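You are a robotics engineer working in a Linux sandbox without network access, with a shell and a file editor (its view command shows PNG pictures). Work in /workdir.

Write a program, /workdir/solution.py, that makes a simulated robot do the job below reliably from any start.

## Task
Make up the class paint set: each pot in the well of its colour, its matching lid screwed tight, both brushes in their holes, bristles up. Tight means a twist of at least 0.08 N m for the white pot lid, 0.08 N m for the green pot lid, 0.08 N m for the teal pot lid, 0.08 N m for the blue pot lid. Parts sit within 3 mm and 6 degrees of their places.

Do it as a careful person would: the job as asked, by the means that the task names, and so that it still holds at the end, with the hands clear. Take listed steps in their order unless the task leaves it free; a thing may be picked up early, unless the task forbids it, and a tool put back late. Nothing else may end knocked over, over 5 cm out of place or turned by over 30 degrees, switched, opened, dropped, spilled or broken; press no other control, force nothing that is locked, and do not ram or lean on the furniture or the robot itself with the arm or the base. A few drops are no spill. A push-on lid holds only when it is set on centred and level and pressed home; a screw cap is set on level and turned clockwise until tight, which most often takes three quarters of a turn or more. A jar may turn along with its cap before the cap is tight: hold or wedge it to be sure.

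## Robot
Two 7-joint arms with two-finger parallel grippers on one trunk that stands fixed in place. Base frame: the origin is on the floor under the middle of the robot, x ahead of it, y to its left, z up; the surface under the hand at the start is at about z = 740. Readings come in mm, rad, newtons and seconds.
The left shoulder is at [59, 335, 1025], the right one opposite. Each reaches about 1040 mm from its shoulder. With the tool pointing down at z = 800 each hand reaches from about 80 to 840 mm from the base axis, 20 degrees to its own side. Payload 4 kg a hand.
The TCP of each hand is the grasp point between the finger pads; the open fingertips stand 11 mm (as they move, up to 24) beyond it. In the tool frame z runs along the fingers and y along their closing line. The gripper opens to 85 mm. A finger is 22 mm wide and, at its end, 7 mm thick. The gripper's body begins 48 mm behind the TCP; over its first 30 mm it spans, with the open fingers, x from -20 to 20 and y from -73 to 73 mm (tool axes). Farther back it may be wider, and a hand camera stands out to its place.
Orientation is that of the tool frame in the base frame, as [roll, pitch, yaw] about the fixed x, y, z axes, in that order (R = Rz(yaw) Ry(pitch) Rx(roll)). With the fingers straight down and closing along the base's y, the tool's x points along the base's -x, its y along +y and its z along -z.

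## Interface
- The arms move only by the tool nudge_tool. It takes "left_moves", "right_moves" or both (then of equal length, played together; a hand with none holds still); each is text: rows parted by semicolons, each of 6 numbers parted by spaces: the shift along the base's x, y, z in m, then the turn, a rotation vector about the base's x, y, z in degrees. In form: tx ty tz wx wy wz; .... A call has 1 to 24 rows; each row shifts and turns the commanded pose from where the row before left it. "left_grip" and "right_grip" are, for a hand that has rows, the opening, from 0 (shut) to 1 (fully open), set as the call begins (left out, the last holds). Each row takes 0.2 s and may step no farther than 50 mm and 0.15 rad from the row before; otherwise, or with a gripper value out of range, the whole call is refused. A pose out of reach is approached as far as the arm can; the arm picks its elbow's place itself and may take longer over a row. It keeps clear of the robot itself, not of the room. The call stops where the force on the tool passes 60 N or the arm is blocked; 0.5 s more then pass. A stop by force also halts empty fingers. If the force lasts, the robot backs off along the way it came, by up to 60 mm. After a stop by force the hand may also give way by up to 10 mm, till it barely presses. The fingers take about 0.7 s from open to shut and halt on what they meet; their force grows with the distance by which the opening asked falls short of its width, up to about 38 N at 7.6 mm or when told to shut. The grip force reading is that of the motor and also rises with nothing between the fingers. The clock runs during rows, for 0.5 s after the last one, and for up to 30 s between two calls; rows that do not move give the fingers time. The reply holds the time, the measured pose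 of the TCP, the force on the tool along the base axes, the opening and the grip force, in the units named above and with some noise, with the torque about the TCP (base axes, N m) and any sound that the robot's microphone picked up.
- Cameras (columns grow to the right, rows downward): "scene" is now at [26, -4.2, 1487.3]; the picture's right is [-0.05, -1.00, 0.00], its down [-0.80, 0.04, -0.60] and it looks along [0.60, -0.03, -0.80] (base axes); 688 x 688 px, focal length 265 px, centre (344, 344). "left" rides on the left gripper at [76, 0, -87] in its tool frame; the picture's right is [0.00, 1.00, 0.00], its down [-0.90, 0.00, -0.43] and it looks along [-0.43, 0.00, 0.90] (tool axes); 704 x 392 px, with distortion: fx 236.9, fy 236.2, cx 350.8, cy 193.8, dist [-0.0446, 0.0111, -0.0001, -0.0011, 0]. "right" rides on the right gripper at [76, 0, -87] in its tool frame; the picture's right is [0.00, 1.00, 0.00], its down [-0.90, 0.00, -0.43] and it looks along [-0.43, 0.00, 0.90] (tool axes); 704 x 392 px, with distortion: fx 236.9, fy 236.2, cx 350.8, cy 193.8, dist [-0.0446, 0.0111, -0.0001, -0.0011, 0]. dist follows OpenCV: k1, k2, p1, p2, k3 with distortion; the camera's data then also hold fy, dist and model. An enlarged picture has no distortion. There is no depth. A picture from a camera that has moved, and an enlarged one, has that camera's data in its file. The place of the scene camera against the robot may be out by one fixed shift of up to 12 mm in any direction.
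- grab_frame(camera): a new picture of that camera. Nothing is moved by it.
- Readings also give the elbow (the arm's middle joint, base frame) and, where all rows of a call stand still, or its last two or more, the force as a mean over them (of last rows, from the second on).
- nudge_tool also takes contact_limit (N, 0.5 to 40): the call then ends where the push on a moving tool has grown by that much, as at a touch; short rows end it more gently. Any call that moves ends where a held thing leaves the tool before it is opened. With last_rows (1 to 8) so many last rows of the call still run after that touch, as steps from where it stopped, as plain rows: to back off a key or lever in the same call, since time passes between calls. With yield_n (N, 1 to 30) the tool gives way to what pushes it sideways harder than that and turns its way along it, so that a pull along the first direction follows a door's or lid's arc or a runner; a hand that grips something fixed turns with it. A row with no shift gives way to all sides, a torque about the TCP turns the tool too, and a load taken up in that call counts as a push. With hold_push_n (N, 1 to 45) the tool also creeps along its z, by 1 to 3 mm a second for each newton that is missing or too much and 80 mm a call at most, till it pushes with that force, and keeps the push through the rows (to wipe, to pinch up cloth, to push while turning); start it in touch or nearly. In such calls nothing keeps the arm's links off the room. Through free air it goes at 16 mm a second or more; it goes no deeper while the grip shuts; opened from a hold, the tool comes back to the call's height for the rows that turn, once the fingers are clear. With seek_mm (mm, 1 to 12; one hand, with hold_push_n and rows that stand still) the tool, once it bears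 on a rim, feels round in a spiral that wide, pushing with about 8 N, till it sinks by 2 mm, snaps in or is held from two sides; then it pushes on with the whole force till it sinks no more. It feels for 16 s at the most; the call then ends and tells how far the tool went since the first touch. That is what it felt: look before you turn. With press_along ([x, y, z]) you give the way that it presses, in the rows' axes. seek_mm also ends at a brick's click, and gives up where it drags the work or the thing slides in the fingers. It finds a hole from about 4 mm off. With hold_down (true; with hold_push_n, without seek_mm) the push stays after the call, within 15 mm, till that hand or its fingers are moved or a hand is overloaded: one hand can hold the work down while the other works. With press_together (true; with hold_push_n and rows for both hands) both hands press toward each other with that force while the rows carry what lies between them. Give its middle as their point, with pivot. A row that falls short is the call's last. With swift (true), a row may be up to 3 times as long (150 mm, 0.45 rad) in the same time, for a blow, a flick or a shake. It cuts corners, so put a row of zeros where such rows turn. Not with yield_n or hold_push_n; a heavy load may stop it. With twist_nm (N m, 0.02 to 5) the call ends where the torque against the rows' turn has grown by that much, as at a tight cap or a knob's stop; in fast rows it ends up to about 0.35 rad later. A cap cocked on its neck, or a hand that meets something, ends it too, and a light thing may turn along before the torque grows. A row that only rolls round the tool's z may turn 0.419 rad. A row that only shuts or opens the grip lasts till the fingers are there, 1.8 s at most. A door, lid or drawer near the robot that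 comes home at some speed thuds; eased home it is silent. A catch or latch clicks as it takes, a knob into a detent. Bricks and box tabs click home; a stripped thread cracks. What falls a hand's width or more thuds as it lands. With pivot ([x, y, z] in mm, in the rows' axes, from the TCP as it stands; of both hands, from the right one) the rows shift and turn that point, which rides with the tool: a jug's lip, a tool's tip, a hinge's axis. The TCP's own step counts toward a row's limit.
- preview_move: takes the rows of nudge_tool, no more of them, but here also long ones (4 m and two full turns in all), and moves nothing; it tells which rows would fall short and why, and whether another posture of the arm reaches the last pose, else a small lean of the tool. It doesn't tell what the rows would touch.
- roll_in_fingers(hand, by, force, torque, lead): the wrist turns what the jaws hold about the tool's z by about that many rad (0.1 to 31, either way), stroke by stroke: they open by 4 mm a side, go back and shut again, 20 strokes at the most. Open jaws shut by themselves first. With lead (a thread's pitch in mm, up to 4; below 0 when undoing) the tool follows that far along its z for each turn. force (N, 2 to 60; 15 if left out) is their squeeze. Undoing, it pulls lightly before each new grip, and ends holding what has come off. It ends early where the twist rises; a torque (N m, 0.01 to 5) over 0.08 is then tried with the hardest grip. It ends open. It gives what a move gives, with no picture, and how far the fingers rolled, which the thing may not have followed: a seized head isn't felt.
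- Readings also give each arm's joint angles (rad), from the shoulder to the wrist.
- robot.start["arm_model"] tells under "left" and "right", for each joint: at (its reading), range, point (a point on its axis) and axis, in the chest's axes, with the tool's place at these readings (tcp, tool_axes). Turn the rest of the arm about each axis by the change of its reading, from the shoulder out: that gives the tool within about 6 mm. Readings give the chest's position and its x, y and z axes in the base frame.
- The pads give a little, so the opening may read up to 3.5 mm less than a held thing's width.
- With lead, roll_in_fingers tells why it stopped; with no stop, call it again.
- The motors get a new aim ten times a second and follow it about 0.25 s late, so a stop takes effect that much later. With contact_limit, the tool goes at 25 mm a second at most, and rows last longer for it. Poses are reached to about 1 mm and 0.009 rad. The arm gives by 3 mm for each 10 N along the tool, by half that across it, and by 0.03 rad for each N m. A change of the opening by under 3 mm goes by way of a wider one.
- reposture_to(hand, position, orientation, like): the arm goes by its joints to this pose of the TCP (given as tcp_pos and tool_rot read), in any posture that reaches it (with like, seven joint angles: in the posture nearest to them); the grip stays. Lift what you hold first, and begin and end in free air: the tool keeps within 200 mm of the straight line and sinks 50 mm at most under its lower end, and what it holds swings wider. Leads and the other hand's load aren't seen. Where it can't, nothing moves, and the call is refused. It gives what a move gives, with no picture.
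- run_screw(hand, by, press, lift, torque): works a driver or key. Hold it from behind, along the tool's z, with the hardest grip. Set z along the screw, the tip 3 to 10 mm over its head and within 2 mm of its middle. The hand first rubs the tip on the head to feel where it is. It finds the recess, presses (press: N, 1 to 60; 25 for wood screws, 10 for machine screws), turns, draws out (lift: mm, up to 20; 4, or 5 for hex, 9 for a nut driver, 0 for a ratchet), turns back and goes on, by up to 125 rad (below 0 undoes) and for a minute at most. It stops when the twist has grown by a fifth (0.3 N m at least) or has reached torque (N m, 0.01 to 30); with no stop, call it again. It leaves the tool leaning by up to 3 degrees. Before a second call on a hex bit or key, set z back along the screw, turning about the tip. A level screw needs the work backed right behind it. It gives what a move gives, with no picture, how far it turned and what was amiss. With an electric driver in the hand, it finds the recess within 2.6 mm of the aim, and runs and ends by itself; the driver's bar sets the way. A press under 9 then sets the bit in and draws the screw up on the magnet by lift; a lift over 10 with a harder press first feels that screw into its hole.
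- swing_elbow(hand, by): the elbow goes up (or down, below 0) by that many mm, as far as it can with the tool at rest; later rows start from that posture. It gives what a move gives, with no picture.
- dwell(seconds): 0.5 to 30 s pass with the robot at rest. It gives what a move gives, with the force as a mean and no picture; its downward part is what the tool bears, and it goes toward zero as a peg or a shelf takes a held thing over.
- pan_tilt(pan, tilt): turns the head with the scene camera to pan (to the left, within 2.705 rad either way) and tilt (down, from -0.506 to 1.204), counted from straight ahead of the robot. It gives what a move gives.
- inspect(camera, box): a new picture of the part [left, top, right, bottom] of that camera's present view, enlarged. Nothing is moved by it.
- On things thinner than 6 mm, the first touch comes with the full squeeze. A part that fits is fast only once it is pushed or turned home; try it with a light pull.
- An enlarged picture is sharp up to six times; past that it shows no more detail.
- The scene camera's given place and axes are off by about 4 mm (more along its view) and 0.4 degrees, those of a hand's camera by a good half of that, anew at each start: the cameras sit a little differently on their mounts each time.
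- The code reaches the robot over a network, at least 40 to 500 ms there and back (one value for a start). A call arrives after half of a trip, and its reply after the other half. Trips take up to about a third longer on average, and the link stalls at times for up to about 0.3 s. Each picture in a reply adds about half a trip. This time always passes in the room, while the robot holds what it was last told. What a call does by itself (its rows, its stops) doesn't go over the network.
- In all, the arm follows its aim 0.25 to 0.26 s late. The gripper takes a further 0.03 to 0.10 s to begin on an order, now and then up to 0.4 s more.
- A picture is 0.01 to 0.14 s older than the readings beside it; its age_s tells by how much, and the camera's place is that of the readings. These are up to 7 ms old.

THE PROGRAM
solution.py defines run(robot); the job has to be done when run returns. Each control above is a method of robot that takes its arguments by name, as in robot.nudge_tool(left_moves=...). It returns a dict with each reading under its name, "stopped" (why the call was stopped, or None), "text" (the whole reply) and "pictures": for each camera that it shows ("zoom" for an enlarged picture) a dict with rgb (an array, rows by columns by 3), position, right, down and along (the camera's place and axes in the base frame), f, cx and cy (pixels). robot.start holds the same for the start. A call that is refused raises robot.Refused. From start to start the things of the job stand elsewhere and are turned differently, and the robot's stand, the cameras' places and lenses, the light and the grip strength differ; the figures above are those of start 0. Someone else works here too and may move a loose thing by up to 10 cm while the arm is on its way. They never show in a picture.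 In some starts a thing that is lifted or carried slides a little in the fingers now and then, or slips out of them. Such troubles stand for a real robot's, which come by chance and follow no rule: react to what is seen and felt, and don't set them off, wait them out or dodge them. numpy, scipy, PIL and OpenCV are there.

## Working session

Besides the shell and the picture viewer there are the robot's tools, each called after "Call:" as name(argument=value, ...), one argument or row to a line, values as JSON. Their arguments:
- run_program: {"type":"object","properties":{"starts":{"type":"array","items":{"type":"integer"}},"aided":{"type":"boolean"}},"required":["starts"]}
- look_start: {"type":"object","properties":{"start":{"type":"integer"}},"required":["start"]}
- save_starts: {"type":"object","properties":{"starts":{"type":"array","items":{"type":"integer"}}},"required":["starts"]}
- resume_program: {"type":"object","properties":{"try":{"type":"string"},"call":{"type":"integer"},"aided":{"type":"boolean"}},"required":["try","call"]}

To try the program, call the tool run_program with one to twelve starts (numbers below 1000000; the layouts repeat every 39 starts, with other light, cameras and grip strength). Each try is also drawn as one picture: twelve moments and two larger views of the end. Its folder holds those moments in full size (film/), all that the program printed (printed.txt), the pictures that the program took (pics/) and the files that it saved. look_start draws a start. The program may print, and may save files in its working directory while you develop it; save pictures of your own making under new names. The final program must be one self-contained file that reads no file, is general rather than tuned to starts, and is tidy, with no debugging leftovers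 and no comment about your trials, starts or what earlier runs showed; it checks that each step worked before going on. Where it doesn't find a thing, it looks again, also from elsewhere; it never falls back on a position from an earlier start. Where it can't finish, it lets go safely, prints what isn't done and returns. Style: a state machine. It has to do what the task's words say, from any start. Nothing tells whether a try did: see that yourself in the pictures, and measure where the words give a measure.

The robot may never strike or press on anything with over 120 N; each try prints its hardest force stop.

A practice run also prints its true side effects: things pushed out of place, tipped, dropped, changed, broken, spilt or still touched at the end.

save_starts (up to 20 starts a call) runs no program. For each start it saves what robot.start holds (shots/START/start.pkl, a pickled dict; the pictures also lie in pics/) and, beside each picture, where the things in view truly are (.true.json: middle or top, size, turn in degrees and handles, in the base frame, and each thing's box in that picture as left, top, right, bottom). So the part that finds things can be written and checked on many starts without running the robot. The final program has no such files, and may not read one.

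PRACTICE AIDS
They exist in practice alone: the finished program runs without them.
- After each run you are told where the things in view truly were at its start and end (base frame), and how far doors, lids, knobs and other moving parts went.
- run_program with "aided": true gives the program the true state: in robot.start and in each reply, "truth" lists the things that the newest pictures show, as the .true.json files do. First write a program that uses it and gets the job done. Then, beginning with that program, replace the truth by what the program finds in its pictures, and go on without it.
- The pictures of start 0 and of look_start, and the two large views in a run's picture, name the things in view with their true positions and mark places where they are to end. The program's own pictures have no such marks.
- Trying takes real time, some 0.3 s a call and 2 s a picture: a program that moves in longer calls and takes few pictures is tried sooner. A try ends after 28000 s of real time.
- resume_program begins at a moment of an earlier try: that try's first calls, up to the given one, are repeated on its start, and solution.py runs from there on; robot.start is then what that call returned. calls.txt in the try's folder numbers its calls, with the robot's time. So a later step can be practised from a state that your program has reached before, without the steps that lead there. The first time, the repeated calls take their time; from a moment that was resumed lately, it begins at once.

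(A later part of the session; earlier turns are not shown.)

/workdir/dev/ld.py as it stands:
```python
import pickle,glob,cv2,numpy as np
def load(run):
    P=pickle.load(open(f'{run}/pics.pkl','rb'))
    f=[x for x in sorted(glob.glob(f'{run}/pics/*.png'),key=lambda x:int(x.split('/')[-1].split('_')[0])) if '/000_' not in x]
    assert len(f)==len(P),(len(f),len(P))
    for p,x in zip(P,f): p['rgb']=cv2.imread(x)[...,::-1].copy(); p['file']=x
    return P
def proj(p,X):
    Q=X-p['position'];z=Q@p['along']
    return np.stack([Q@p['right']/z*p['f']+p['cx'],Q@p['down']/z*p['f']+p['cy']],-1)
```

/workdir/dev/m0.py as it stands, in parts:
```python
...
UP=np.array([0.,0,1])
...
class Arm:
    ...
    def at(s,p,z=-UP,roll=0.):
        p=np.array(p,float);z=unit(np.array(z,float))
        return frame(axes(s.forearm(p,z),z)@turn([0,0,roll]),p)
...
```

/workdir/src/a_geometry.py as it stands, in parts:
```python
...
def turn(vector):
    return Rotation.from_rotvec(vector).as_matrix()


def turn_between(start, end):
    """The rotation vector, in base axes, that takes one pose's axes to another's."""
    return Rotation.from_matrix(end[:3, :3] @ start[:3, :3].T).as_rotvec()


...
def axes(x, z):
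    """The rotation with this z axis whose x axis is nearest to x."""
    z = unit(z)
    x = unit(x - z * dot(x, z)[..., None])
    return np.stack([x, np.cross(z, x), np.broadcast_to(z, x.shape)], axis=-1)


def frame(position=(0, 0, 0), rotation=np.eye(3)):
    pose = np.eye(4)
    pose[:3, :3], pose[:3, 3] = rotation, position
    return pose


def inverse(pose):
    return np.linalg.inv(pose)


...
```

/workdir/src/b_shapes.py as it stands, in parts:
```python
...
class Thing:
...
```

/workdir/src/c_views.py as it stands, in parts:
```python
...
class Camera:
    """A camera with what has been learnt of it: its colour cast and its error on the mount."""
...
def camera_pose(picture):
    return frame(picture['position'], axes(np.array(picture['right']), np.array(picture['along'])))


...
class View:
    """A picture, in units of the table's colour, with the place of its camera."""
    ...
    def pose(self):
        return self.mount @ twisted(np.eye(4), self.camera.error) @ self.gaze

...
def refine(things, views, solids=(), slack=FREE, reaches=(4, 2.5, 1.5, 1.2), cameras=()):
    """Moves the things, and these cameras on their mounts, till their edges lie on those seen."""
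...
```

```bash
cd /workdir; cat > dev/t2.py <<'E'
from t_cal import *
import glob
P=load(sorted(glob.glob('runs/*'))[-1]);st=pickle.load(open(f'shots/21/start.pkl','rb'))
c=Camera('left',st['pictures']['left']);V=[View.of(c,p) for p in P]
H=Thing(HOLDER,frame([595,25,754],turn(UP*np.radians(-87))))
refine([H],[V[3],V[7],V[11]],slack=SLIDING,reaches=(8,5,3,1.5,1.2,1.2),cameras=[c]);print(H.centre,np.degrees(np.arctan2(H.pose[1,0],H.pose[0,0])),c.error*[1,1,1,57,57,57])
for v,p in zip(V,P):
    h=H.at(H.pose);refine([h],[v],slack=SLIDING)
    M=inverse(p['tool'])@camera_pose(p);A=inverse(p['aim'])@camera_pose(p)
    print(p['tag'],'holder',(h.centre-H.centre)[:2],'tcp-aim',(p['tool']-p['aim'])[:3,3],'cam in tcp',M[:3,3],'cam in aim',A[:3,3])
E
python3 dev/t2.py
```

```text
[595.07  25.31 754.  ] -86.91978293048496 [ 0.   -1.14  2.49  0.02  0.09 -0.03]
settle holder [0.02 0.05] tcp-aim [-0.8  1.2 -0.5] cam in tcp [ 76.2    0.24 -87.05] cam in aim [ 77.04  -0.76 -86.4 ]
settle holder [0.01 0.01] tcp-aim [-0.9  1.2 -0.4] cam in tcp [ 76.25   0.17 -87.05] cam in aim [ 77.04  -0.76 -86.5 ]
settle holder [0.02 0.02] tcp-aim [-0.9  1.2 -0.4] cam in tcp [ 76.25   0.17 -87.05] cam in aim [ 77.04  -0.76 -86.5 ]
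settle holder [0.01 0.03] tcp-aim [-0.9  1.2 -0.4] cam in tcp [ 76.25   0.17 -87.05] cam in aim [ 77.04  -0.76 -86.5 ]
settle holder [-0.03 -0.07] tcp-aim [ 0.3  1.7 -0.3] cam in tcp [ 75.72  -0.1  -86.7 ] cam in aim [ 75.01  -1.64 -86.4 ]
settle holder [-0.05 -0.01] tcp-aim [ 0.3  1.8 -0.5] cam in tcp [ 75.72   0.05 -86.8 ] cam in aim [ 74.95  -1.72 -86.3 ]
settle holder [-0.04 -0.01] tcp-aim [ 0.3  1.8 -0.5] cam in tcp [ 75.72   0.05 -86.8 ] cam in aim [ 74.95  -1.72 -86.3 ]
settle holder [-0.03 -0.01] tcp-aim [ 0.3  1.8 -0.5] cam in tcp [ 75.72   0.05 -86.8 ] cam in aim [ 74.95  -1.72 -86.3 ]
settle holder [ 0.01 -0.01] tcp-aim [-0.4  2.9  0.2] cam in tcp [ 75.26  -0.32 -87.2 ] cam in aim [ 72.96   1.3  -87.4 ]
settle holder [ 0.01 -0.02] tcp-aim [-0.4  3.1  0.4] cam in tcp [ 75.44  -0.27 -87.  ] cam in aim [ 72.96   1.3  -87.4 ]
settle holder [-0.08  0.01] tcp-aim [-0.4  3.1  0.4] cam in tcp [ 75.49  -0.18 -87.1 ] cam in aim [ 73.01   1.38 -87.5 ]
settle holder [ 0.01 -0.01] tcp-aim [-0.4  3.1  0.4] cam in tcp [ 75.44  -0.27 -87.1 ] cam in aim [ 72.96   1.3  -87.5 ]
step holder [-0.19  0.09] tcp-aim [-0.6  2.   0.6] cam in tcp [ 75.42   0.09 -87.  ] cam in aim [ 73.99   1.27 -87.6 ]
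step holder [-0.19  0.1 ] tcp-aim [-0.9  2.   0.5] cam in tcp [ 75.42   0.09 -87.1 ] cam in aim [ 74.14   1.53 -87.6 ]
step holder [-0.2   0.08] tcp-aim [-1.2  2.   0.6] cam in tcp [ 75.42   0.09 -87.  ] cam in aim [ 74.3    1.79 -87.6 ]
step holder [-0.19  0.09] tcp-aim [-1.5  1.9  0.5] cam in tcp [ 75.33   0.14 -87.1 ] cam in aim [ 74.45   2.05 -87.6 ]
step holder [-0.05  0.2 ] tcp-aim [-1.   2.2  0.2] cam in tcp [ 75.21  -0.26 -87.3 ] cam in aim [ 73.82   1.38 -87.5 ]
step holder [-0.04  0.2 ] tcp-aim [-1.3  2.2  0.1] cam in tcp [ 75.21  -0.26 -87.4 ] cam in aim [ 73.97   1.63 -87.5 ]
step holder [-0.12 -0.12] tcp-aim [-0.7  1.7 -0.1] cam in tcp [ 75.49  -0.18 -86.8 ] cam in aim [ 74.37   0.94 -86.7 ]
step holder [-0.1 -0.1] tcp-aim [-0.4  1.7 -0.2] cam in tcp [ 75.49  -0.18 -87.  ] cam in aim [ 74.22   0.68 -86.8 ]
step holder [-0.05 -0.02] tcp-aim [-0.6  1.8 -0.5] cam in tcp [ 75.4   -0.13 -87.  ] cam in aim [ 74.15   0.95 -86.5 ]
step holder [-0.07 -0.13] tcp-aim [-0.3  1.8 -0.5] cam in tcp [ 75.49  -0.18 -86.9 ] cam in aim [ 74.08   0.64 -86.4 ]
step holder [-0.13  0.  ] tcp-aim [-1.2  1.9 -0.6] cam in tcp [ 75.35  -0.22 -87.  ] cam in aim [ 74.32   1.43 -86.4 ]
step holder [-0.1   0.07] tcp-aim [-0.9  1.9 -0.5] cam in tcp [ 75.35  -0.22 -87.  ] cam in aim [ 74.16   1.17 -86.5 ]
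```

```bash
cd /workdir; cat > dev/t2.py <<'E'
from t_cal import *
MOUNT=frame([76,0,-87],axes(Y,np.array([-.4305,0,.9026])))
for s in [7,14]:
    P=pickle.load(open(f'runs/009_start{s}/pics.pkl','rb'));st=pickle.load(open(f'shots/{s}/start.pkl','rb'))
    for h in ['right']:
        T=camera_pose(st['pictures'][h])@inverse(MOUNT);print('start',T[:3,3]-st[h+'_tcp_pos'])
        for p in P:
            if p['cam']==h:
                T=camera_pose(p)@inverse(MOUNT)
                print(s,h,p['tool'][:3,3].round(),(T-p['tool'])[:3,3],np.degrees(turn_between(p['tool'],T)))
E
python3 dev/t2.py
```

```text
start [-0.33 -0.46  0.68]
7 right [483.  -5. 960.] [-0.05 -0.7   0.57] [ 0.16  0.08 -0.04]
7 right [496. -21. 961.] [-1.09 -0.91  0.46] [-0.01  0.06  0.09]
7 right [508. -38. 961.] [-1.13 -0.6   0.75] [0.03 0.11 0.08]
7 right [ 601. -205.  960.] [-0.9  -0.71  0.76] [ 0.08 -0.01  0.03]
7 right [ 615. -365.  959.] [-0.82 -0.18  0.84] [0.05 0.03 0.08]
7 right [ 645. -206.  959.] [-1.01 -0.66  0.68] [ 0.14  0.05 -0.02]
7 right [ 659. -368.  959.] [-0.79 -0.54  0.82] [0.08 0.09 0.1 ]
7 right [ 658. -272.  961.] [-1.   -0.57  0.92] [ 0.1  -0.02  0.01]
7 right [ 651. -431.  960.] [-0.95 -0.48  0.65] [ 0.03 -0.    0.09]
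7 right [ 643. -312.  959.] [-1.02 -0.76  0.93] [ 0.06 -0.01  0.02]
7 right [ 626. -473.  960.] [-0.43 -0.71  1.09] [ 0.04 -0.01  0.07]
7 right [ 483. -342.  960.] [-0.96 -0.48  0.96] [ 0.12  0.01 -0.  ]
7 right [ 450. -498.  960.] [-1.   -0.42  0.78] [0.03 0.01 0.09]
7 right [ 605. -358.  960.] [-1.21 -0.78  0.67] [ 0.15 -0.02  0.04]
7 right [ 571. -513.  959.] [-0.89 -0.13  0.61] [0.04 0.07 0.09]
start [ 1.2  -0.5   0.99]
14 right [543. -20. 959.] [ 0.86 -0.65  0.68] [ 0.08 -0.06 -0.02]
14 right [554. -38. 960.] [ 0.49 -0.58  1.02] [-0.06 -0.04  0.07]
14 right [563. -55. 960.] [ 0.69 -0.14  0.95] [ 0.04 -0.15 -0.05]
14 right [524. 144. 959.] [ 0.78 -0.45  0.85] [ 0.11 -0.08 -0.08]
14 right [625.  19. 962.] [ 0.65 -0.37  0.35] [ 0.02 -0.09 -0.  ]
14 right [549. -89. 961.] [ 0.54 -0.24  0.51] [ 0.04 -0.1   0.01]
14 right [ 597. -240.  962.] [ 0.81 -0.11  0.61] [ 0.03 -0.11  0.05]
14 right [ 451. -166.  960.] [ 0.74 -0.72  0.47] [ 0.09 -0.07 -0.  ]
14 right [ 482. -325.  962.] [ 0.73 -0.22  0.59] [-0.   -0.08 -0.03]
14 right [ 605. -188.  960.] [ 0.67 -0.47  0.84] [ 0.03 -0.08 -0.05]
14 right [ 624. -346.  959.] [ 0.72 -0.21  0.71] [ 0.01 -0.07  0.01]
14 right [ 605. -247.  961.] [ 0.81 -0.18  0.22] [ 0.1  -0.05 -0.1 ]
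14 right [ 604. -410.  959.] [ 0.84 -0.35  0.52] [-0.02 -0.1  -0.02]
14 right [ 450. -330.  960.] [ 0.79 -0.34  0.63] [ 0.04 -0.06 -0.07]
14 right [ 420. -484.  960.] [0.6  0.12 1.01] [-0.01 -0.05 -0.06]
```

```bash
cd /workdir; cat > dev/t2.py <<'E'
from t_cal import *
MOUNT=frame([76,0,-87],axes(Y,np.array([-.4305,0,.9026])))
for s in [7,10,14,20,21,27,31,34,36,35,29]:
    P=load(f'runs/009_start{s}');st=pickle.load(open(f'shots/{s}/start.pkl','rb'))
    t=[t for p in P for t in p['truth'] if 'holder' in t['name']][0];o=[]
    for h in ['left','right']:
        c=Camera(h,st['pictures'][h]);V=[View.of(c,p) for p in P if p['cam']==h and p['tag']=='holder']
        d=np.mean([(camera_pose(p)@inverse(MOUNT)-p['tool'])[:3,3] for p in P if p['cam']==h],0)
        w=np.mean([turn_between(p['tool'],camera_pose(p)@inverse(MOUNT)) for p in P if p['cam']==h],0)
        H=Thing(HOLDER,frame(t['centre'],turn(UP*np.radians(t['yaw']))))
        refine([H],V,slack=SLIDING,reaches=(8,5,3,1.5,1.2,1.2),cameras=[c]);o.append((H.centre-t['centre'],d,np.cross(w,-190*UP)))
    print(s,'L',o[0][0][:2],'R',o[1][0][:2],'L-R',(o[0][0]-o[1][0])[:2],'dL',o[0][1],'dR',o[1][1],'dL-dR',(o[0][1]-o[1][1])[:2],'+rot',(o[0][1]-o[1][1]+o[0][2]-o[1][2])[:2])
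E
python3 dev/t2.py
```

```text
7 L [-0.27  0.68] R [-0.49 -0.69] L-R [0.22 1.37] dL [ 0.27  0.47 -0.13] dR [-0.88 -0.58  0.77] dL-dR [1.15 1.05] +rot [1.1  1.07]
10 L [-0.76 -0.94] R [ 0.09 -1.29] L-R [-0.85  0.35] dL [-0.72 -0.01  0.02] dR [ 0.25 -0.86  0.79] dL-dR [-0.97  0.85] +rot [-1.    0.96]
14 L [ 0.37 -0.28] R [ 1.4  -0.84] L-R [-1.03  0.57] dL [-0.47 -0.12  0.11] dR [ 0.71 -0.33  0.66] dL-dR [-1.18  0.2 ] +rot [-1.18  0.18]
20 L [ 0.55 -0.45] R [0.91 0.61] L-R [-0.36 -1.06] dL [-0.03 -0.33  0.11] dR [0.35 0.71 0.74] dL-dR [-0.38 -1.04] +rot [-0.42 -0.99]
21 L [0.27 0.55] R [-0.98  0.57] L-R [ 1.25 -0.02] dL [0.14 0.18 0.03] dR [-0.8   0.31  0.55] dL-dR [ 0.94 -0.14] +rot [ 1.03 -0.11]
27 L [0.32 0.07] R [-0.29  0.19] L-R [ 0.61 -0.12] dL [-0.06  0.57 -0.11] dR [-0.89  0.39  0.57] dL-dR [0.84 0.18] +rot [0.83 0.21]
31 L [ 0.04 -0.87] R [ 1.31 -0.35] L-R [-1.27 -0.52] dL [-0.44 -0.18  0.05] dR [ 0.5  -0.18  0.54] dL-dR [-0.94  0.01] +rot [-1.    0.03]
34 L [-0.81  0.3 ] R [-0.14 -0.69] L-R [-0.67  0.99] dL [-0.69  0.2   0.1 ] dR [-0.33 -0.95  0.76] dL-dR [-0.36  1.15] +rot [-0.34  1.21]
36 L [1.02 0.16] R [ 0.05 -0.49] L-R [0.97 0.64] dL [-0.03  0.52 -0.02] dR [-1.   -0.29  0.52] dL-dR [0.98 0.81] +rot [0.93 0.7 ]
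35 L [-0.82  0.12] R [ 0.49 -0.59] L-R [-1.31  0.71] dL [-0.69 -0.32  0.17] dR [ 0.45 -0.58  0.86] dL-dR [-1.13  0.26] +rot [-1.05  0.25]
29 L [-0.46 -0.14] R [ 0.65 -0.57] L-R [-1.11  0.43] dL [-0.57 -0.11 -0.02] dR [ 0.53 -0.49  0.54] dL-dR [-1.1   0.38] +rot [-1.16  0.4 ]
```

```bash
cd /workdir && cat src/a_geometry.py src/b_shapes.py
```

```text
"""Makes up the class paint set: pots into their wells, lids screwed on, brushes in their holes.

The head camera finds the things and the hand cameras measure them, both by fitting edge models.
A planner picks grips that clear the neighbours and turn fallen parts upright. A state machine
does one transfer at a time and looks at the table again after each. Lengths are in mm.
"""
import itertools
from collections import Counter, namedtuple

import cv2
import numpy as np
from scipy import ndimage
from scipy.spatial.transform import Rotation

# ---------------------------------------------------------------------------------- geometry

X, Y, UP = np.eye(3)


def norm(v):
    return np.linalg.norm(v, axis=-1)


def unit(v):
    return v / (norm(v)[..., None] + 1e-12)


def dot(a, b):
    return np.sum(a * b, axis=-1)


def level(v):
    return v * np.array([1.0, 1.0, 0.0])


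def angle_between(a, b):
    return np.arccos(np.clip(dot(unit(a), unit(b)), -1, 1))


def turn(vector):
    return Rotation.from_rotvec(vector).as_matrix()


def turn_between(start, end):
    """The rotation vector, in base axes, that takes one pose's axes to another's."""
    return Rotation.from_matrix(end[:3, :3] @ start[:3, :3].T).as_rotvec()


def swing(a, b):
    """The least rotation that takes direction a to direction b."""
    return turn(unit(np.cross(a, b)) * angle_between(a, b)[..., None])


def axes(x, z):
    """The rotation with this z axis whose x axis is nearest to x."""
    z = unit(z)
    x = unit(x - z * dot(x, z)[..., None])
    return np.stack([x, np.cross(z, x), np.broadcast_to(z, x.shape)], axis=-1)


def frame(position=(0, 0, 0), rotation=np.eye(3)):
    pose = np.eye(4)
    pose[:3, :3], pose[:3, 3] = rotation, position
    return pose


def inverse(pose):
    return np.linalg.inv(pose)


def shifted(pose, shift):
    return frame(shift) @ pose


def twisted(pose, twist):
    """The pose shifted by twist[:3] and turned about its origin by twist[3:]."""
    return frame(pose[:3, 3] + twist[:3], turn(twist[3:]) @ pose[:3, :3])


def outward(pose, points):
    return points @ pose[:3, :3].T + pose[:3, 3]


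def inward(pose, points):
    return (points - pose[:3, 3]) @ pose[:3, :3]


def grid(*ranges):
    return np.stack(np.meshgrid(*ranges, indexing='ij'), -1).reshape(-1, len(ranges)).astype(float)


def compass(count):
    """Evenly spread level directions."""
    angles = np.arange(count) * 2 * np.pi / count
    return np.stack([np.cos(angles), np.sin(angles), 0 * angles], -1)


class Solid:
    """A box, or a cylinder about its own z axis."""

    def __init__(self, pose, half, is_round=False):
        self.pose, self.half, self.is_round = pose, np.array(half, float), is_round

    @classmethod
    def box(cls, low, high):
        low, high = np.minimum(low, high), np.maximum(low, high)
        return cls(frame((low + high) / 2), (high - low) / 2)

    @classmethod
    def rod(cls, radius, low, high):
        return cls(frame(UP * (low + high) / 2), (radius, radius, (high - low) / 2), True)

    def at(self, pose):
        return Solid(pose @ self.pose, self.half, self.is_round)

    def distance(self, points):
        """Signed distance from the surface."""
        local = inward(self.pose, points)
        over = np.abs(local) - self.half
        if self.is_round:
            over = np.stack([norm(local[..., :2]) - self.half[0], over[..., 2]], -1)
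        return norm(np.maximum(over, 0)) + np.minimum(over.max(-1), 0)

    def hides(self, eye, points, grow=0.0):
        """Whether the solid lies between the eye and each point."""
        start, half = inward(self.pose, points), self.half + grow
        way = inward(self.pose, eye) - start + 1e-9
        a, b = (-half - start) / way, (half - start) / way
        enter, leave = np.minimum(a, b), np.maximum(a, b)
        if self.is_round:
            speed = dot(way[..., :2], way[..., :2])
            middle = -dot(start[..., :2], way[..., :2]) / speed
            square = middle ** 2 - (dot(start[..., :2], start[..., :2]) - half[0] ** 2) / speed
            chord = np.sign(square) * np.sqrt(np.abs(square))
            enter[..., :2], leave[..., :2] = (middle - chord)[..., None], (middle + chord)[..., None]
        return np.maximum(enter.max(-1), 0) < np.minimum(leave.min(-1), 1)

    def skin(self, step):
        """Points all over the surface, about a step apart."""
        ticks = [np.linspace(-h, h, int(np.ceil(2 * h / step)) + 1) for h in self.half]
        points = grid(*ticks)
        points = points[(np.abs(points) > self.half - 1e-6).any(-1)]
        if self.is_round:
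            points[:, :2] = unit(points[:, :2]) * np.abs(points[:, :2]).max(-1, keepdims=True)
        return points


# ------------------------------------------------------------------------- the things' shapes

TABLE_Z = 740.0
COLOURS = ('white', 'green', 'teal', 'blue')
WELLS = grid([-99, -33, 33, 99], [-12], [14])
PATCHES = WELLS - 37 * Y
HOLES = grid([-66, 66], [44], [14])
WELL_DEPTH = 16.0
SHOULDER, NECK_RADIUS = 15.0, 13.5
LABEL_LOW, LABEL_HIGH, LABEL_HALF = -8.0, 11.0, 16.0


def edge_samples(points, tangents, side_a, side_b, sharp):
    """Rows of point, tangent, the normals of the two faces that meet there, and sharpness.

    A sharp edge shows where either face is seen, a smooth one only where it is the outline.
    """
    columns = np.broadcast_arrays(points, tangents, side_a, side_b)
    return np.hstack([*columns, np.full((len(columns[0]), 1), float(sharp))])


def line_edge(a, b, side_a, side_b, step, sharp=True):
    count = max(int(norm(b - a) / step), 2)
    along = (np.arange(count)[:, None] + 0.5) / count
    return edge_samples(a + (b - a) * along, unit(b - a), side_a, side_b, sharp)


def rim_edge(centre, radius, face, count, wall=True):
    out = compass(count)
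    return edge_samples(centre + out * radius, np.cross(UP, out), face, out if wall else face, True)


def wall_edges(radius, low, high, step):
    out = compass(96)
    return np.vstack([line_edge(out[i] * radius + UP * low, out[i] * radius + UP * high,
                                out[i - 2], out[i + 2], step, False) for i in range(0, 96, 4)])


def rectangle_edges(centre, half_a, half_b, step):
    face = unit(np.cross(half_a, half_b))
    corners = [centre + a * half_a + b * half_b for a, b in ((1, 1), (-1, 1), (-1, -1), (1, -1))]
    return np.vstack([line_edge(corners[i - 1], corners[i], face, face, step) for i in range(4)])


def rounded_box_edges(box, radius, step):
    rows, core = [], box.half - radius
    for k, sign_a, sign_b in itertools.product(range(3), (-1, 1), (-1, 1)):
        along, a, b = np.eye(3)[k], np.eye(3)[k - 1] * sign_a, np.eye(3)[k - 2] * sign_b
        normals = [a * np.cos(t) + b * np.sin(t) for t in np.linspace(0, np.pi / 2, 5)]
        for i in (1, 3):
            middle = box.pose[:3, 3] + (a + b) * core + normals[i] * radius
            rows.append(line_edge(middle - along * core, middle + along * core,
                                  normals[i - 1], normals[i + 1], step, False))
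    return np.vstack(rows)


class Shape:
    """Solids for hiding and touching, edges to fit, and points that bear the thing's colour."""

    def __init__(self, name, solids, edges, paint=None, step=4.0):
        self.name, self.solids, self.edges, self.paint = name, solids, np.vstack(edges), paint
        self.skin = np.vstack([solid.skin(step) for solid in solids])


def pot_sides(across, heights):
    """The same points on each of a pot's four sides."""
    return np.vstack([grid([18], across, heights) @ axes(out, UP).T for out in compass(4)])


def pot_shape():
    body = Solid.box((-18, -18, -26), (18, 18, SHOULDER))
    edges = [rounded_box_edges(body, 2.0, 3.5), wall_edges(NECK_RADIUS, SHOULDER + 1, 26, 2.5),
             rim_edge(26 * UP, NECK_RADIUS - 0.3, UP, 32)]
    edges += [rectangle_edges(out * 18 + UP * (LABEL_LOW + LABEL_HIGH) / 2,
                              np.cross(UP, out) * LABEL_HALF, UP * (LABEL_HIGH - LABEL_LOW) / 2, 4.5)
              for out in compass(4)]
    across = np.linspace(-13, 13, 5)
    paint = np.vstack([pot_sides(across, [-22, -17, -12]), grid(across, across, [-26]),
                       compass(16) * NECK_RADIUS + 21 * UP, compass(16) * 16 + SHOULDER * UP])
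    return Shape('pot', [body, Solid.rod(NECK_RADIUS, SHOULDER, 26)], edges, paint)


def lid_shape():
    solid = Solid.rod(17, -6.5, 6.5)
    edges = [wall_edges(17, -6, 6, 2.9), rim_edge(6.3 * UP, 16.7, UP, 36),
             rim_edge(-6.5 * UP, 17, -UP, 36)]
    faces = [compass(12) * radius + UP * z for radius in (5, 10, 14) for z in (-6.5, 6.5)]
    return Shape('lid', [solid], edges, np.vstack([compass(24) * 17] + faces))


def brush_shape():
    edges = [wall_edges(6, -73, 30, 3.0), rim_edge(-75 * UP, 5.7, -UP, 16)]
    paint = np.vstack([compass(8) * 6 + UP * z for z in range(-70, 31, 5)])
    return Shape('brush', [Solid.rod(6, -75, 35), Solid.rod(4.5, 35, 75)], edges, paint)


def slab_shape(name, half, marks=()):
    top = rectangle_edges(half[2] * UP, half[0] * X, half[1] * Y, 6.0)
    return Shape(name, [Solid(frame(), half)], [top, *marks], step=6.0)


POT, LID, BRUSH = pot_shape(), lid_shape(), brush_shape()
HOLDER = slab_shape('holder', (140, 65, 14),
                    [rectangle_edges(well, 18.5 * X, 18.5 * Y, 4.0) for well in WELLS]
                    + [rim_edge(hole, 6.5, UP, 20, wall=False) for hole in HOLES])
POT_BOARD = slab_shape('pot board', (100, 110, 6))
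LID_BOARD = slab_shape('lid board', (100, 110, 9))


class Thing:
    def __init__(self, shape, pose, colour='wood', score=0.0):
        self.shape, self.pose, self.colour, self.score = shape, pose, colour, score

    def __str__(self):
        return f'{self.colour} {self.shape.name}'

    @property
    def centre(self):
        return self.pose[:3, 3]

    @property
    def axis(self):
        return self.pose[:3, 2]

    @property
    def solids(self):
        return [solid.at(self.pose) for solid in self.shape.solids]

    @property
    def skin(self):
        return outward(self.pose, self.shape.skin)

    def at(self, pose):
        return Thing(self.shape, pose, self.colour, self.score)


def solids_of(things):
    return [solid for thing in things for solid in thing.solids]
```

```bash
cd /workdir && cat src/c_views.py dev/t_cal.py dev/ld.py tab.py
```

```text
# ------------------------------------------------------------------ pictures and edge fitting

EDGE_HALF_STRENGTH = 0.03
FREE = np.array([10, 10, 10, 0.5, 0.5, 0.5])
SLIDING = np.array([10, 10, 1e-3, 1e-5, 1e-5, 0.3])
FIXED = np.full(6, 1e-5)


class Camera:
    """A camera with what has been learnt of it: its colour cast and its error on the mount."""

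    def __init__(self, name, picture):
        self.name, self.first = name, picture
        self.error, self.table_colour = np.zeros(6), np.ones(3, np.float32)
        self.slack = np.repeat([8.0, 0.007] if name == 'scene' else [2.5, 0.004], 3)
        near_table = grid(range(350, 450, 10), range(-500, 500, 10), [TABLE_Z])
        view = View.of(self, picture)
        self.table_colour = np.median(view.colours(near_table[view.covers(near_table)]), axis=0)


def camera_pose(picture):
    return frame(picture['position'], axes(np.array(picture['right']), np.array(picture['along'])))


def sample(image, pixels):
    pixels = np.asarray(pixels, np.float32)
    if not pixels.size:
        return np.zeros(pixels.shape[:-1] + image.shape[2:], image.dtype)
    rows = pixels.reshape(len(pixels), -1, 2)
    return cv2.remap(image, rows, None, cv2.INTER_LINEAR).reshape(pixels.shape[:-1] + image.shape[2:])


def has_colour(rgb, colour):
    """Tells colours apart by their hue against the table's, which is (1, 1, 1)."""
    red, green, blue = np.moveaxis(np.log(rgb + 0.03), -1, 0)
    u, v = red - green, blue - green
    if colour == 'teal':
        return (u < -0.2) & (np.abs(v) < -0.5 * u)
    if colour == 'blue':
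        return (v > 0.18) & (u > -0.9 * v)
    if colour == 'green':
        return (v < -0.2) & (u > 0.7 * v) & (u < np.where(v < -0.5, 0.06, -0.04))
    if colour == 'yellow':
        return (v < -0.75) & (u > 0.1) & (u < -0.45 * v)
    if colour == 'wood':
        return (v < -0.13) & (v > -0.8) & (u > -0.22 - 0.55 * v) & (u < -v)
    return (np.abs(u) < 0.16) & (v > -0.13) & (v < 0.18) & ((u > 0.035) | (green > 0.22)) & (green > -0.7)


class View:
    """A picture, in units of the table's colour, with the place of its camera."""

    def __init__(self, camera, rgb, lens, mount, gaze=np.eye(4), blinds=()):
        self.camera, self.rgb, self.lens = camera, rgb, lens
        self.mount, self.gaze, self.blinds = mount, gaze, list(blinds)
        self._tensor = None

    @classmethod
    def of(cls, camera, picture, blinds=()):
        lens = np.array([[picture['f'], 0, picture['cx'] - 0.5],
                         [0, picture['f'], picture['cy'] - 0.5], [0, 0, 1]])
        rgb = (picture['rgb'].astype(np.float32) + 1) / camera.table_colour
        return cls(camera, rgb, lens, camera_pose(picture), blinds=blinds)

    @property
    def pose(self):
        return self.mount @ twisted(np.eye(4), self.camera.error) @ self.gaze

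    @property
    def eye(self):
        return self.pose[:3, 3]

    def project(self, points):
        image = inward(self.pose, points) @ self.lens.T
        return image[..., :2] / np.maximum(image[..., 2:], 1.0)

    def cast(self, pixels, height):
        """Where the rays through these pixels meet a level plane."""
        pixels = np.concatenate([pixels, np.ones_like(pixels[..., :1])], -1)
        rays = pixels @ (self.pose[:3, :3] @ inverse(self.lens)).T
        return self.eye + rays * (height - self.eye[2]) / rays[..., 2:]

    def colours(self, points):
        return sample(self.rgb, self.project(points))

    def covers(self, points):
        return self.colours(points)[..., 1] > 0

    def shows(self, points, solids):
        seen, eye = self.covers(points), self.eye
        for solid in solids:
            seen &= ~solid.hides(eye, points, -0.9)
        for solid in self.blinds:
            seen &= ~solid.hides(eye, points, 0.8)
        return seen

    def turned(self, rotation, focal, centre, size):
        """The picture that a camera at the same place with other axes would take."""
        lens = np.array([[focal, 0, centre[0]], [0, focal, centre[1]], [0, 0, 1]])
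        change = self.pose[:3, :3].T @ rotation
        warp = self.lens @ change @ inverse(lens)
        shrink = self.lens[0, 0] / focal
        rgb = cv2.GaussianBlur(self.rgb, (0, 0), 0.4 * shrink) if shrink > 1.3 else self.rgb
        rgb = cv2.warpPerspective(rgb, warp, size, flags=cv2.INTER_LINEAR | cv2.WARP_INVERSE_MAP,
                                  borderMode=cv2.BORDER_REPLICATE)
        rgb *= cv2.warpPerspective(np.ones_like(self.rgb), warp, size,
                                   flags=cv2.INTER_NEAREST | cv2.WARP_INVERSE_MAP)
        return View(self.camera, rgb, lens, self.mount, self.gaze @ frame(rotation=change), self.blinds)

    def around(self, point, radius, per_mm=2.0):
        """A cut-out that looks straight at the point."""
        way, half = point - self.eye, int(radius * per_mm)
        return self.turned(axes(self.pose[:3, 0], way), per_mm * norm(way), (half, half),
                           (2 * half + 1, 2 * half + 1))

    @property
    def tensor(self):
        """Products of the gradients (xx, xy, yy), summed over brightness and two hues."""
        if self._tensor is None:
            red, green, blue = cv2.split(cv2.GaussianBlur(self.rgb, (0, 0), 0.8))
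            light = (red + green + blue) / 3
            hues = cv2.GaussianBlur(cv2.merge([2.5 * (red - green), 2 * (blue - green)]), (0, 0), 0.7)
            layers = np.dstack([light, hues])
            gx = cv2.Sobel(layers, cv2.CV_32F, 1, 0, scale=1 / 8)
            gy = cv2.Sobel(layers, cv2.CV_32F, 0, 1, scale=1 / 8)
            inside = cv2.erode((self.rgb[..., 1] > 0).astype(np.float32), np.ones((9, 9)))
            gain = inside / (0.3 + 0.7 * cv2.blur(light, (15, 15))) ** 2
            self._tensor = cv2.merge([dot(a, b) * gain for a, b in ((gx, gx), (gx, gy), (gy, gy))])
        return self._tensor


def edge_strength(tensor, nx, ny):
    """The contrast across an edge with this normal; none where the edge runs another way."""
    xx, xy, yy = np.moveaxis(tensor, -1, 0)
    across = xx * nx * nx + 2 * xy * nx * ny + yy * ny * ny
    return np.sqrt(np.maximum(across - 3 * (xx + yy - across), 0))


def saturate(strength):
    return strength ** 2 / (strength ** 2 + EDGE_HALF_STRENGTH ** 2)


def facing_edges(shape, eye):
    """Which of a shape's edge samples face an eye (or each of several), given in its frame."""
    edges = shape.edges
    a = eye @ edges[:, 6:9].T - dot(edges[:, :3], edges[:, 6:9])
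    b = eye @ edges[:, 9:12].T - dot(edges[:, :3], edges[:, 9:12])
    is_mark = dot(edges[:, 6:9], edges[:, 9:12]) > 0.999
    sharp = np.maximum(a, b) > is_mark * 0.25 * norm(eye)[..., None]
    return np.where(edges[:, 12] > 0, sharp, a * b < 0)


def match_edges(thing, view, solids, reach):
    """For each edge sample in sight: its place, its normal, the way to the edge seen, its worth."""
    eye = view.eye
    edges = thing.shape.edges[facing_edges(thing.shape, inward(thing.pose, eye))]
    points = outward(thing.pose, edges[:, :3])
    seen = view.shows(points, solids + thing.solids)
    points = points[seen]
    normals = np.cross(edges[seen, 3:6] @ thing.pose[:3, :3].T, unit(points - eye))
    length, normals = norm(normals), unit(normals)
    pixels = view.project(points)
    step = view.project(points + normals) - pixels
    tangent = unit(view.project(points + edges[seen, 3:6] @ thing.pose[:3, :3].T) - pixels)
    offsets = np.linspace(-reach, reach, 2 * int(max(10, 3 * reach)) + 1)
    tensors = sample(view.tensor, pixels[:, None] + step[:, None] * offsets[:, None])
    strength = edge_strength(tensors, -tangent[:, 1:], tangent[:, :1])
    strength = ndimage.gaussian_filter1d(strength, 0.2 / (offsets[1] - offsets[0]), mode='nearest')
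    is_peak = np.zeros(strength.shape, bool)
    is_peak[:, 1:-1] = (strength[:, 1:-1] >= strength[:, :-2]) & (strength[:, 1:-1] > strength[:, 2:])
    appeal = is_peak * np.sqrt(strength) * saturate(strength) * np.exp(-1.5 * (offsets / reach) ** 2)
    best = (np.arange(len(points)), appeal.argmax(-1))
    return points, normals, offsets[best[1]], saturate(strength[best]) * is_peak[best], length


def refine(things, views, solids=(), slack=FREE, reaches=(4, 2.5, 1.5, 1.2), cameras=()):
    """Moves the things, and these cameras on their mounts, till their edges lie on those seen."""
    stiffness = np.concatenate([slack] * len(things) + [camera.slack for camera in cameras]) ** -2.0
    moved = np.concatenate([np.zeros(6 * len(things))] + [camera.error for camera in cameras])
    for reach in reaches:
        rows, gaps, worths = [], [], []
        for (i, thing), view in itertools.product(enumerate(things), views):
            others = list(solids) + solids_of(other for other in things if other is not thing)
            points, normals, gap, worth, length = match_edges(thing, view, others, reach)
            row = np.zeros((len(points), len(things) + len(cameras), 2, 3))
            row[:, i] = np.stack([normals, np.cross(points - thing.centre, normals)], 1)
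            if view.camera in cameras:
                pull = np.stack([normals, np.cross(points - view.eye, normals)], 1)
                row[:, len(things) + cameras.index(view.camera)] = -pull @ view.mount[:3, :3]
            rows.append(row.reshape(len(points), len(moved)))
            gaps.append(gap)
            worths.append(worth * length)
        rows, gaps, worths = np.vstack(rows), np.concatenate(gaps), np.concatenate(worths)
        step = np.zeros(len(moved))
        for scale in reach * np.array([0.8, 0.4, 0.25]):
            weighted = rows.T * 4 * worths / (1 + ((gaps - rows @ step) / scale) ** 2) ** 2
            step = np.linalg.solve(weighted @ rows + np.diag(stiffness), weighted @ gaps - stiffness * moved)
        moved += step
        for thing, twist in zip(things, step.reshape(-1, 6)):
            thing.pose = twisted(thing.pose, twist)
        for camera, error in zip(cameras, moved.reshape(-1, 6)[len(things):]):
            camera.error = error.copy()


def edge_score(thing, views, solids=()):
    """The share of the edges that should be in sight that the pictures do show."""
    found = total = 0.0
    for view in views:
        _, _, gap, worth, length = match_edges(thing, view, list(solids), 1.5)
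        found += np.sum(length * worth * np.exp(-(gap / 1.1) ** 2))
        total += np.sum(length)
    return found / (total + 4)


import sys;sys.path.insert(0,'dev')
from ld import load
import pickle,time
for f in ['a_geometry','b_shapes','c_views']: exec(open(f'src/{f}.py').read())
np.set_printoptions(precision=2,suppress=True,linewidth=200)
def setup(s):
    P=load(f'runs/009_start{s}');st=pickle.load(open(f'shots/{s}/start.pkl','rb'))
    C={n:Camera(n,st['pictures'][n]) for n in ['scene','left','right']}
    T={(t['name'],tuple(t['centre'])):t for p in P for t in p['truth']}.values()
    g=lambda n,sh:[Thing(sh,frame(t['centre'],turn(UP*np.radians(t['yaw'])))) for t in T if n in t['name']][0]
    th=[g('holder',HOLDER),g('pot board',POT_BOARD),g('lid board',LID_BOARD)]
    p0=th[0].pose.copy()
    V=[View.of(C[p['cam']],p) for p in P if p['tag'] in('survey','holder')]
    t=time.time()
    refine(th,V[:3],slack=FIXED,reaches=(20,14,8,4),cameras=[C['scene']])
    refine(th,V,slack=SLIDING,reaches=(8,5,3,1.5,1.2,1.2),cameras=list(C.values()))
    print(s,(th[0].pose-p0)[:2,3],np.degrees(turn_between(p0,th[0].pose))[2].round(2),*[c.error*[1,1,1,57,57,57] for c in C.values()],np.array([edge_score(th[0],[v]) for v in V[3:]]))
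    return P,C,th,V
if __name__=='__main__':
  for s in [7,10,14,20,21,27]:
    P,C,th,V=setup(s)
    o=[]
    for v in V[3:]:
        p,n,g,w,l=match_edges(th[0],v,[],1.2);q=inward(th[0].pose,p);nn=n@th[0].pose[:3,:3]
        for k,(cs,r) in enumerate([(WELLS,28),(HOLES,8),(np.zeros((1,3)),999)]):
            d=q[:,None]-cs;i=norm(d).argmin(1);d=level(d[np.arange(len(q)),i]);m=(norm(d)<r)&(w>.7)
            if k==2: m&=(abs(q[:,0])>139)|(abs(q[:,1])>64)
            o+=[(k,x) for x in (g*np.sign(dot(nn,d)))[m]]
    o=np.array(o);print('    ',[(np.median(o[o[:,0]==k,1]).round(2),o[o[:,0]==k,1].std().round(2)) for k in range(3)])
import pickle,glob,cv2,numpy as np
def load(run):
    P=pickle.load(open(f'{run}/pics.pkl','rb'))
    f=[x for x in sorted(glob.glob(f'{run}/pics/*.png'),key=lambda x:int(x.split('/')[-1].split('_')[0])) if '/000_' not in x]
    assert len(f)==len(P),(len(f),len(P))
    for p,x in zip(P,f): p['rgb']=cv2.imread(x)[...,::-1].copy(); p['file']=x
    return P
def proj(p,X):
    Q=X-p['position'];z=Q@p['along']
    return np.stack([Q@p['right']/z*p['f']+p['cx'],Q@p['down']/z*p['f']+p['cy']],-1)
import json,pickle
def truth(s):
    T={}
    for c in ['scene','left','right']:
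        for t in json.load(open(f'shots/{s}/pics/000_{c}.true.json'))['things']:
            T[(t['name'],tuple(t.get('centre',t.get('top',[]))))]=t
    return list(T.values())
if __name__=='__main__':
  for s in range(40):
    T=truth(s)
    print(s,'|'.join(f"{t['name'].replace(' enamel pot','P').replace(' pot lid','L').replace('chubby ','').replace('paint pot holder','H').replace('yellow brush','B')} {int(t['centre'][0])},{int(t['centre'][1])},{int(t['centre'][2])}"+(f" y{int(t['yaw'])}" if 'holder' in t['name'] else '')+(f" TILT{t['tilt']}" if t.get('tilt') else '') for t in T if 'leaflet' not in t['name'] and 'board' not in t['name'] and 'centre' in t))
  S={}
  for s in range(40):
    for t in truth(s): S.setdefault((t['name'],tuple(t['size'])),[]).append(s)
  for x in sorted(S): print(x, len(S[x]))
  print([t for t in truth(2) if 'foot_top_z' not in t])
```

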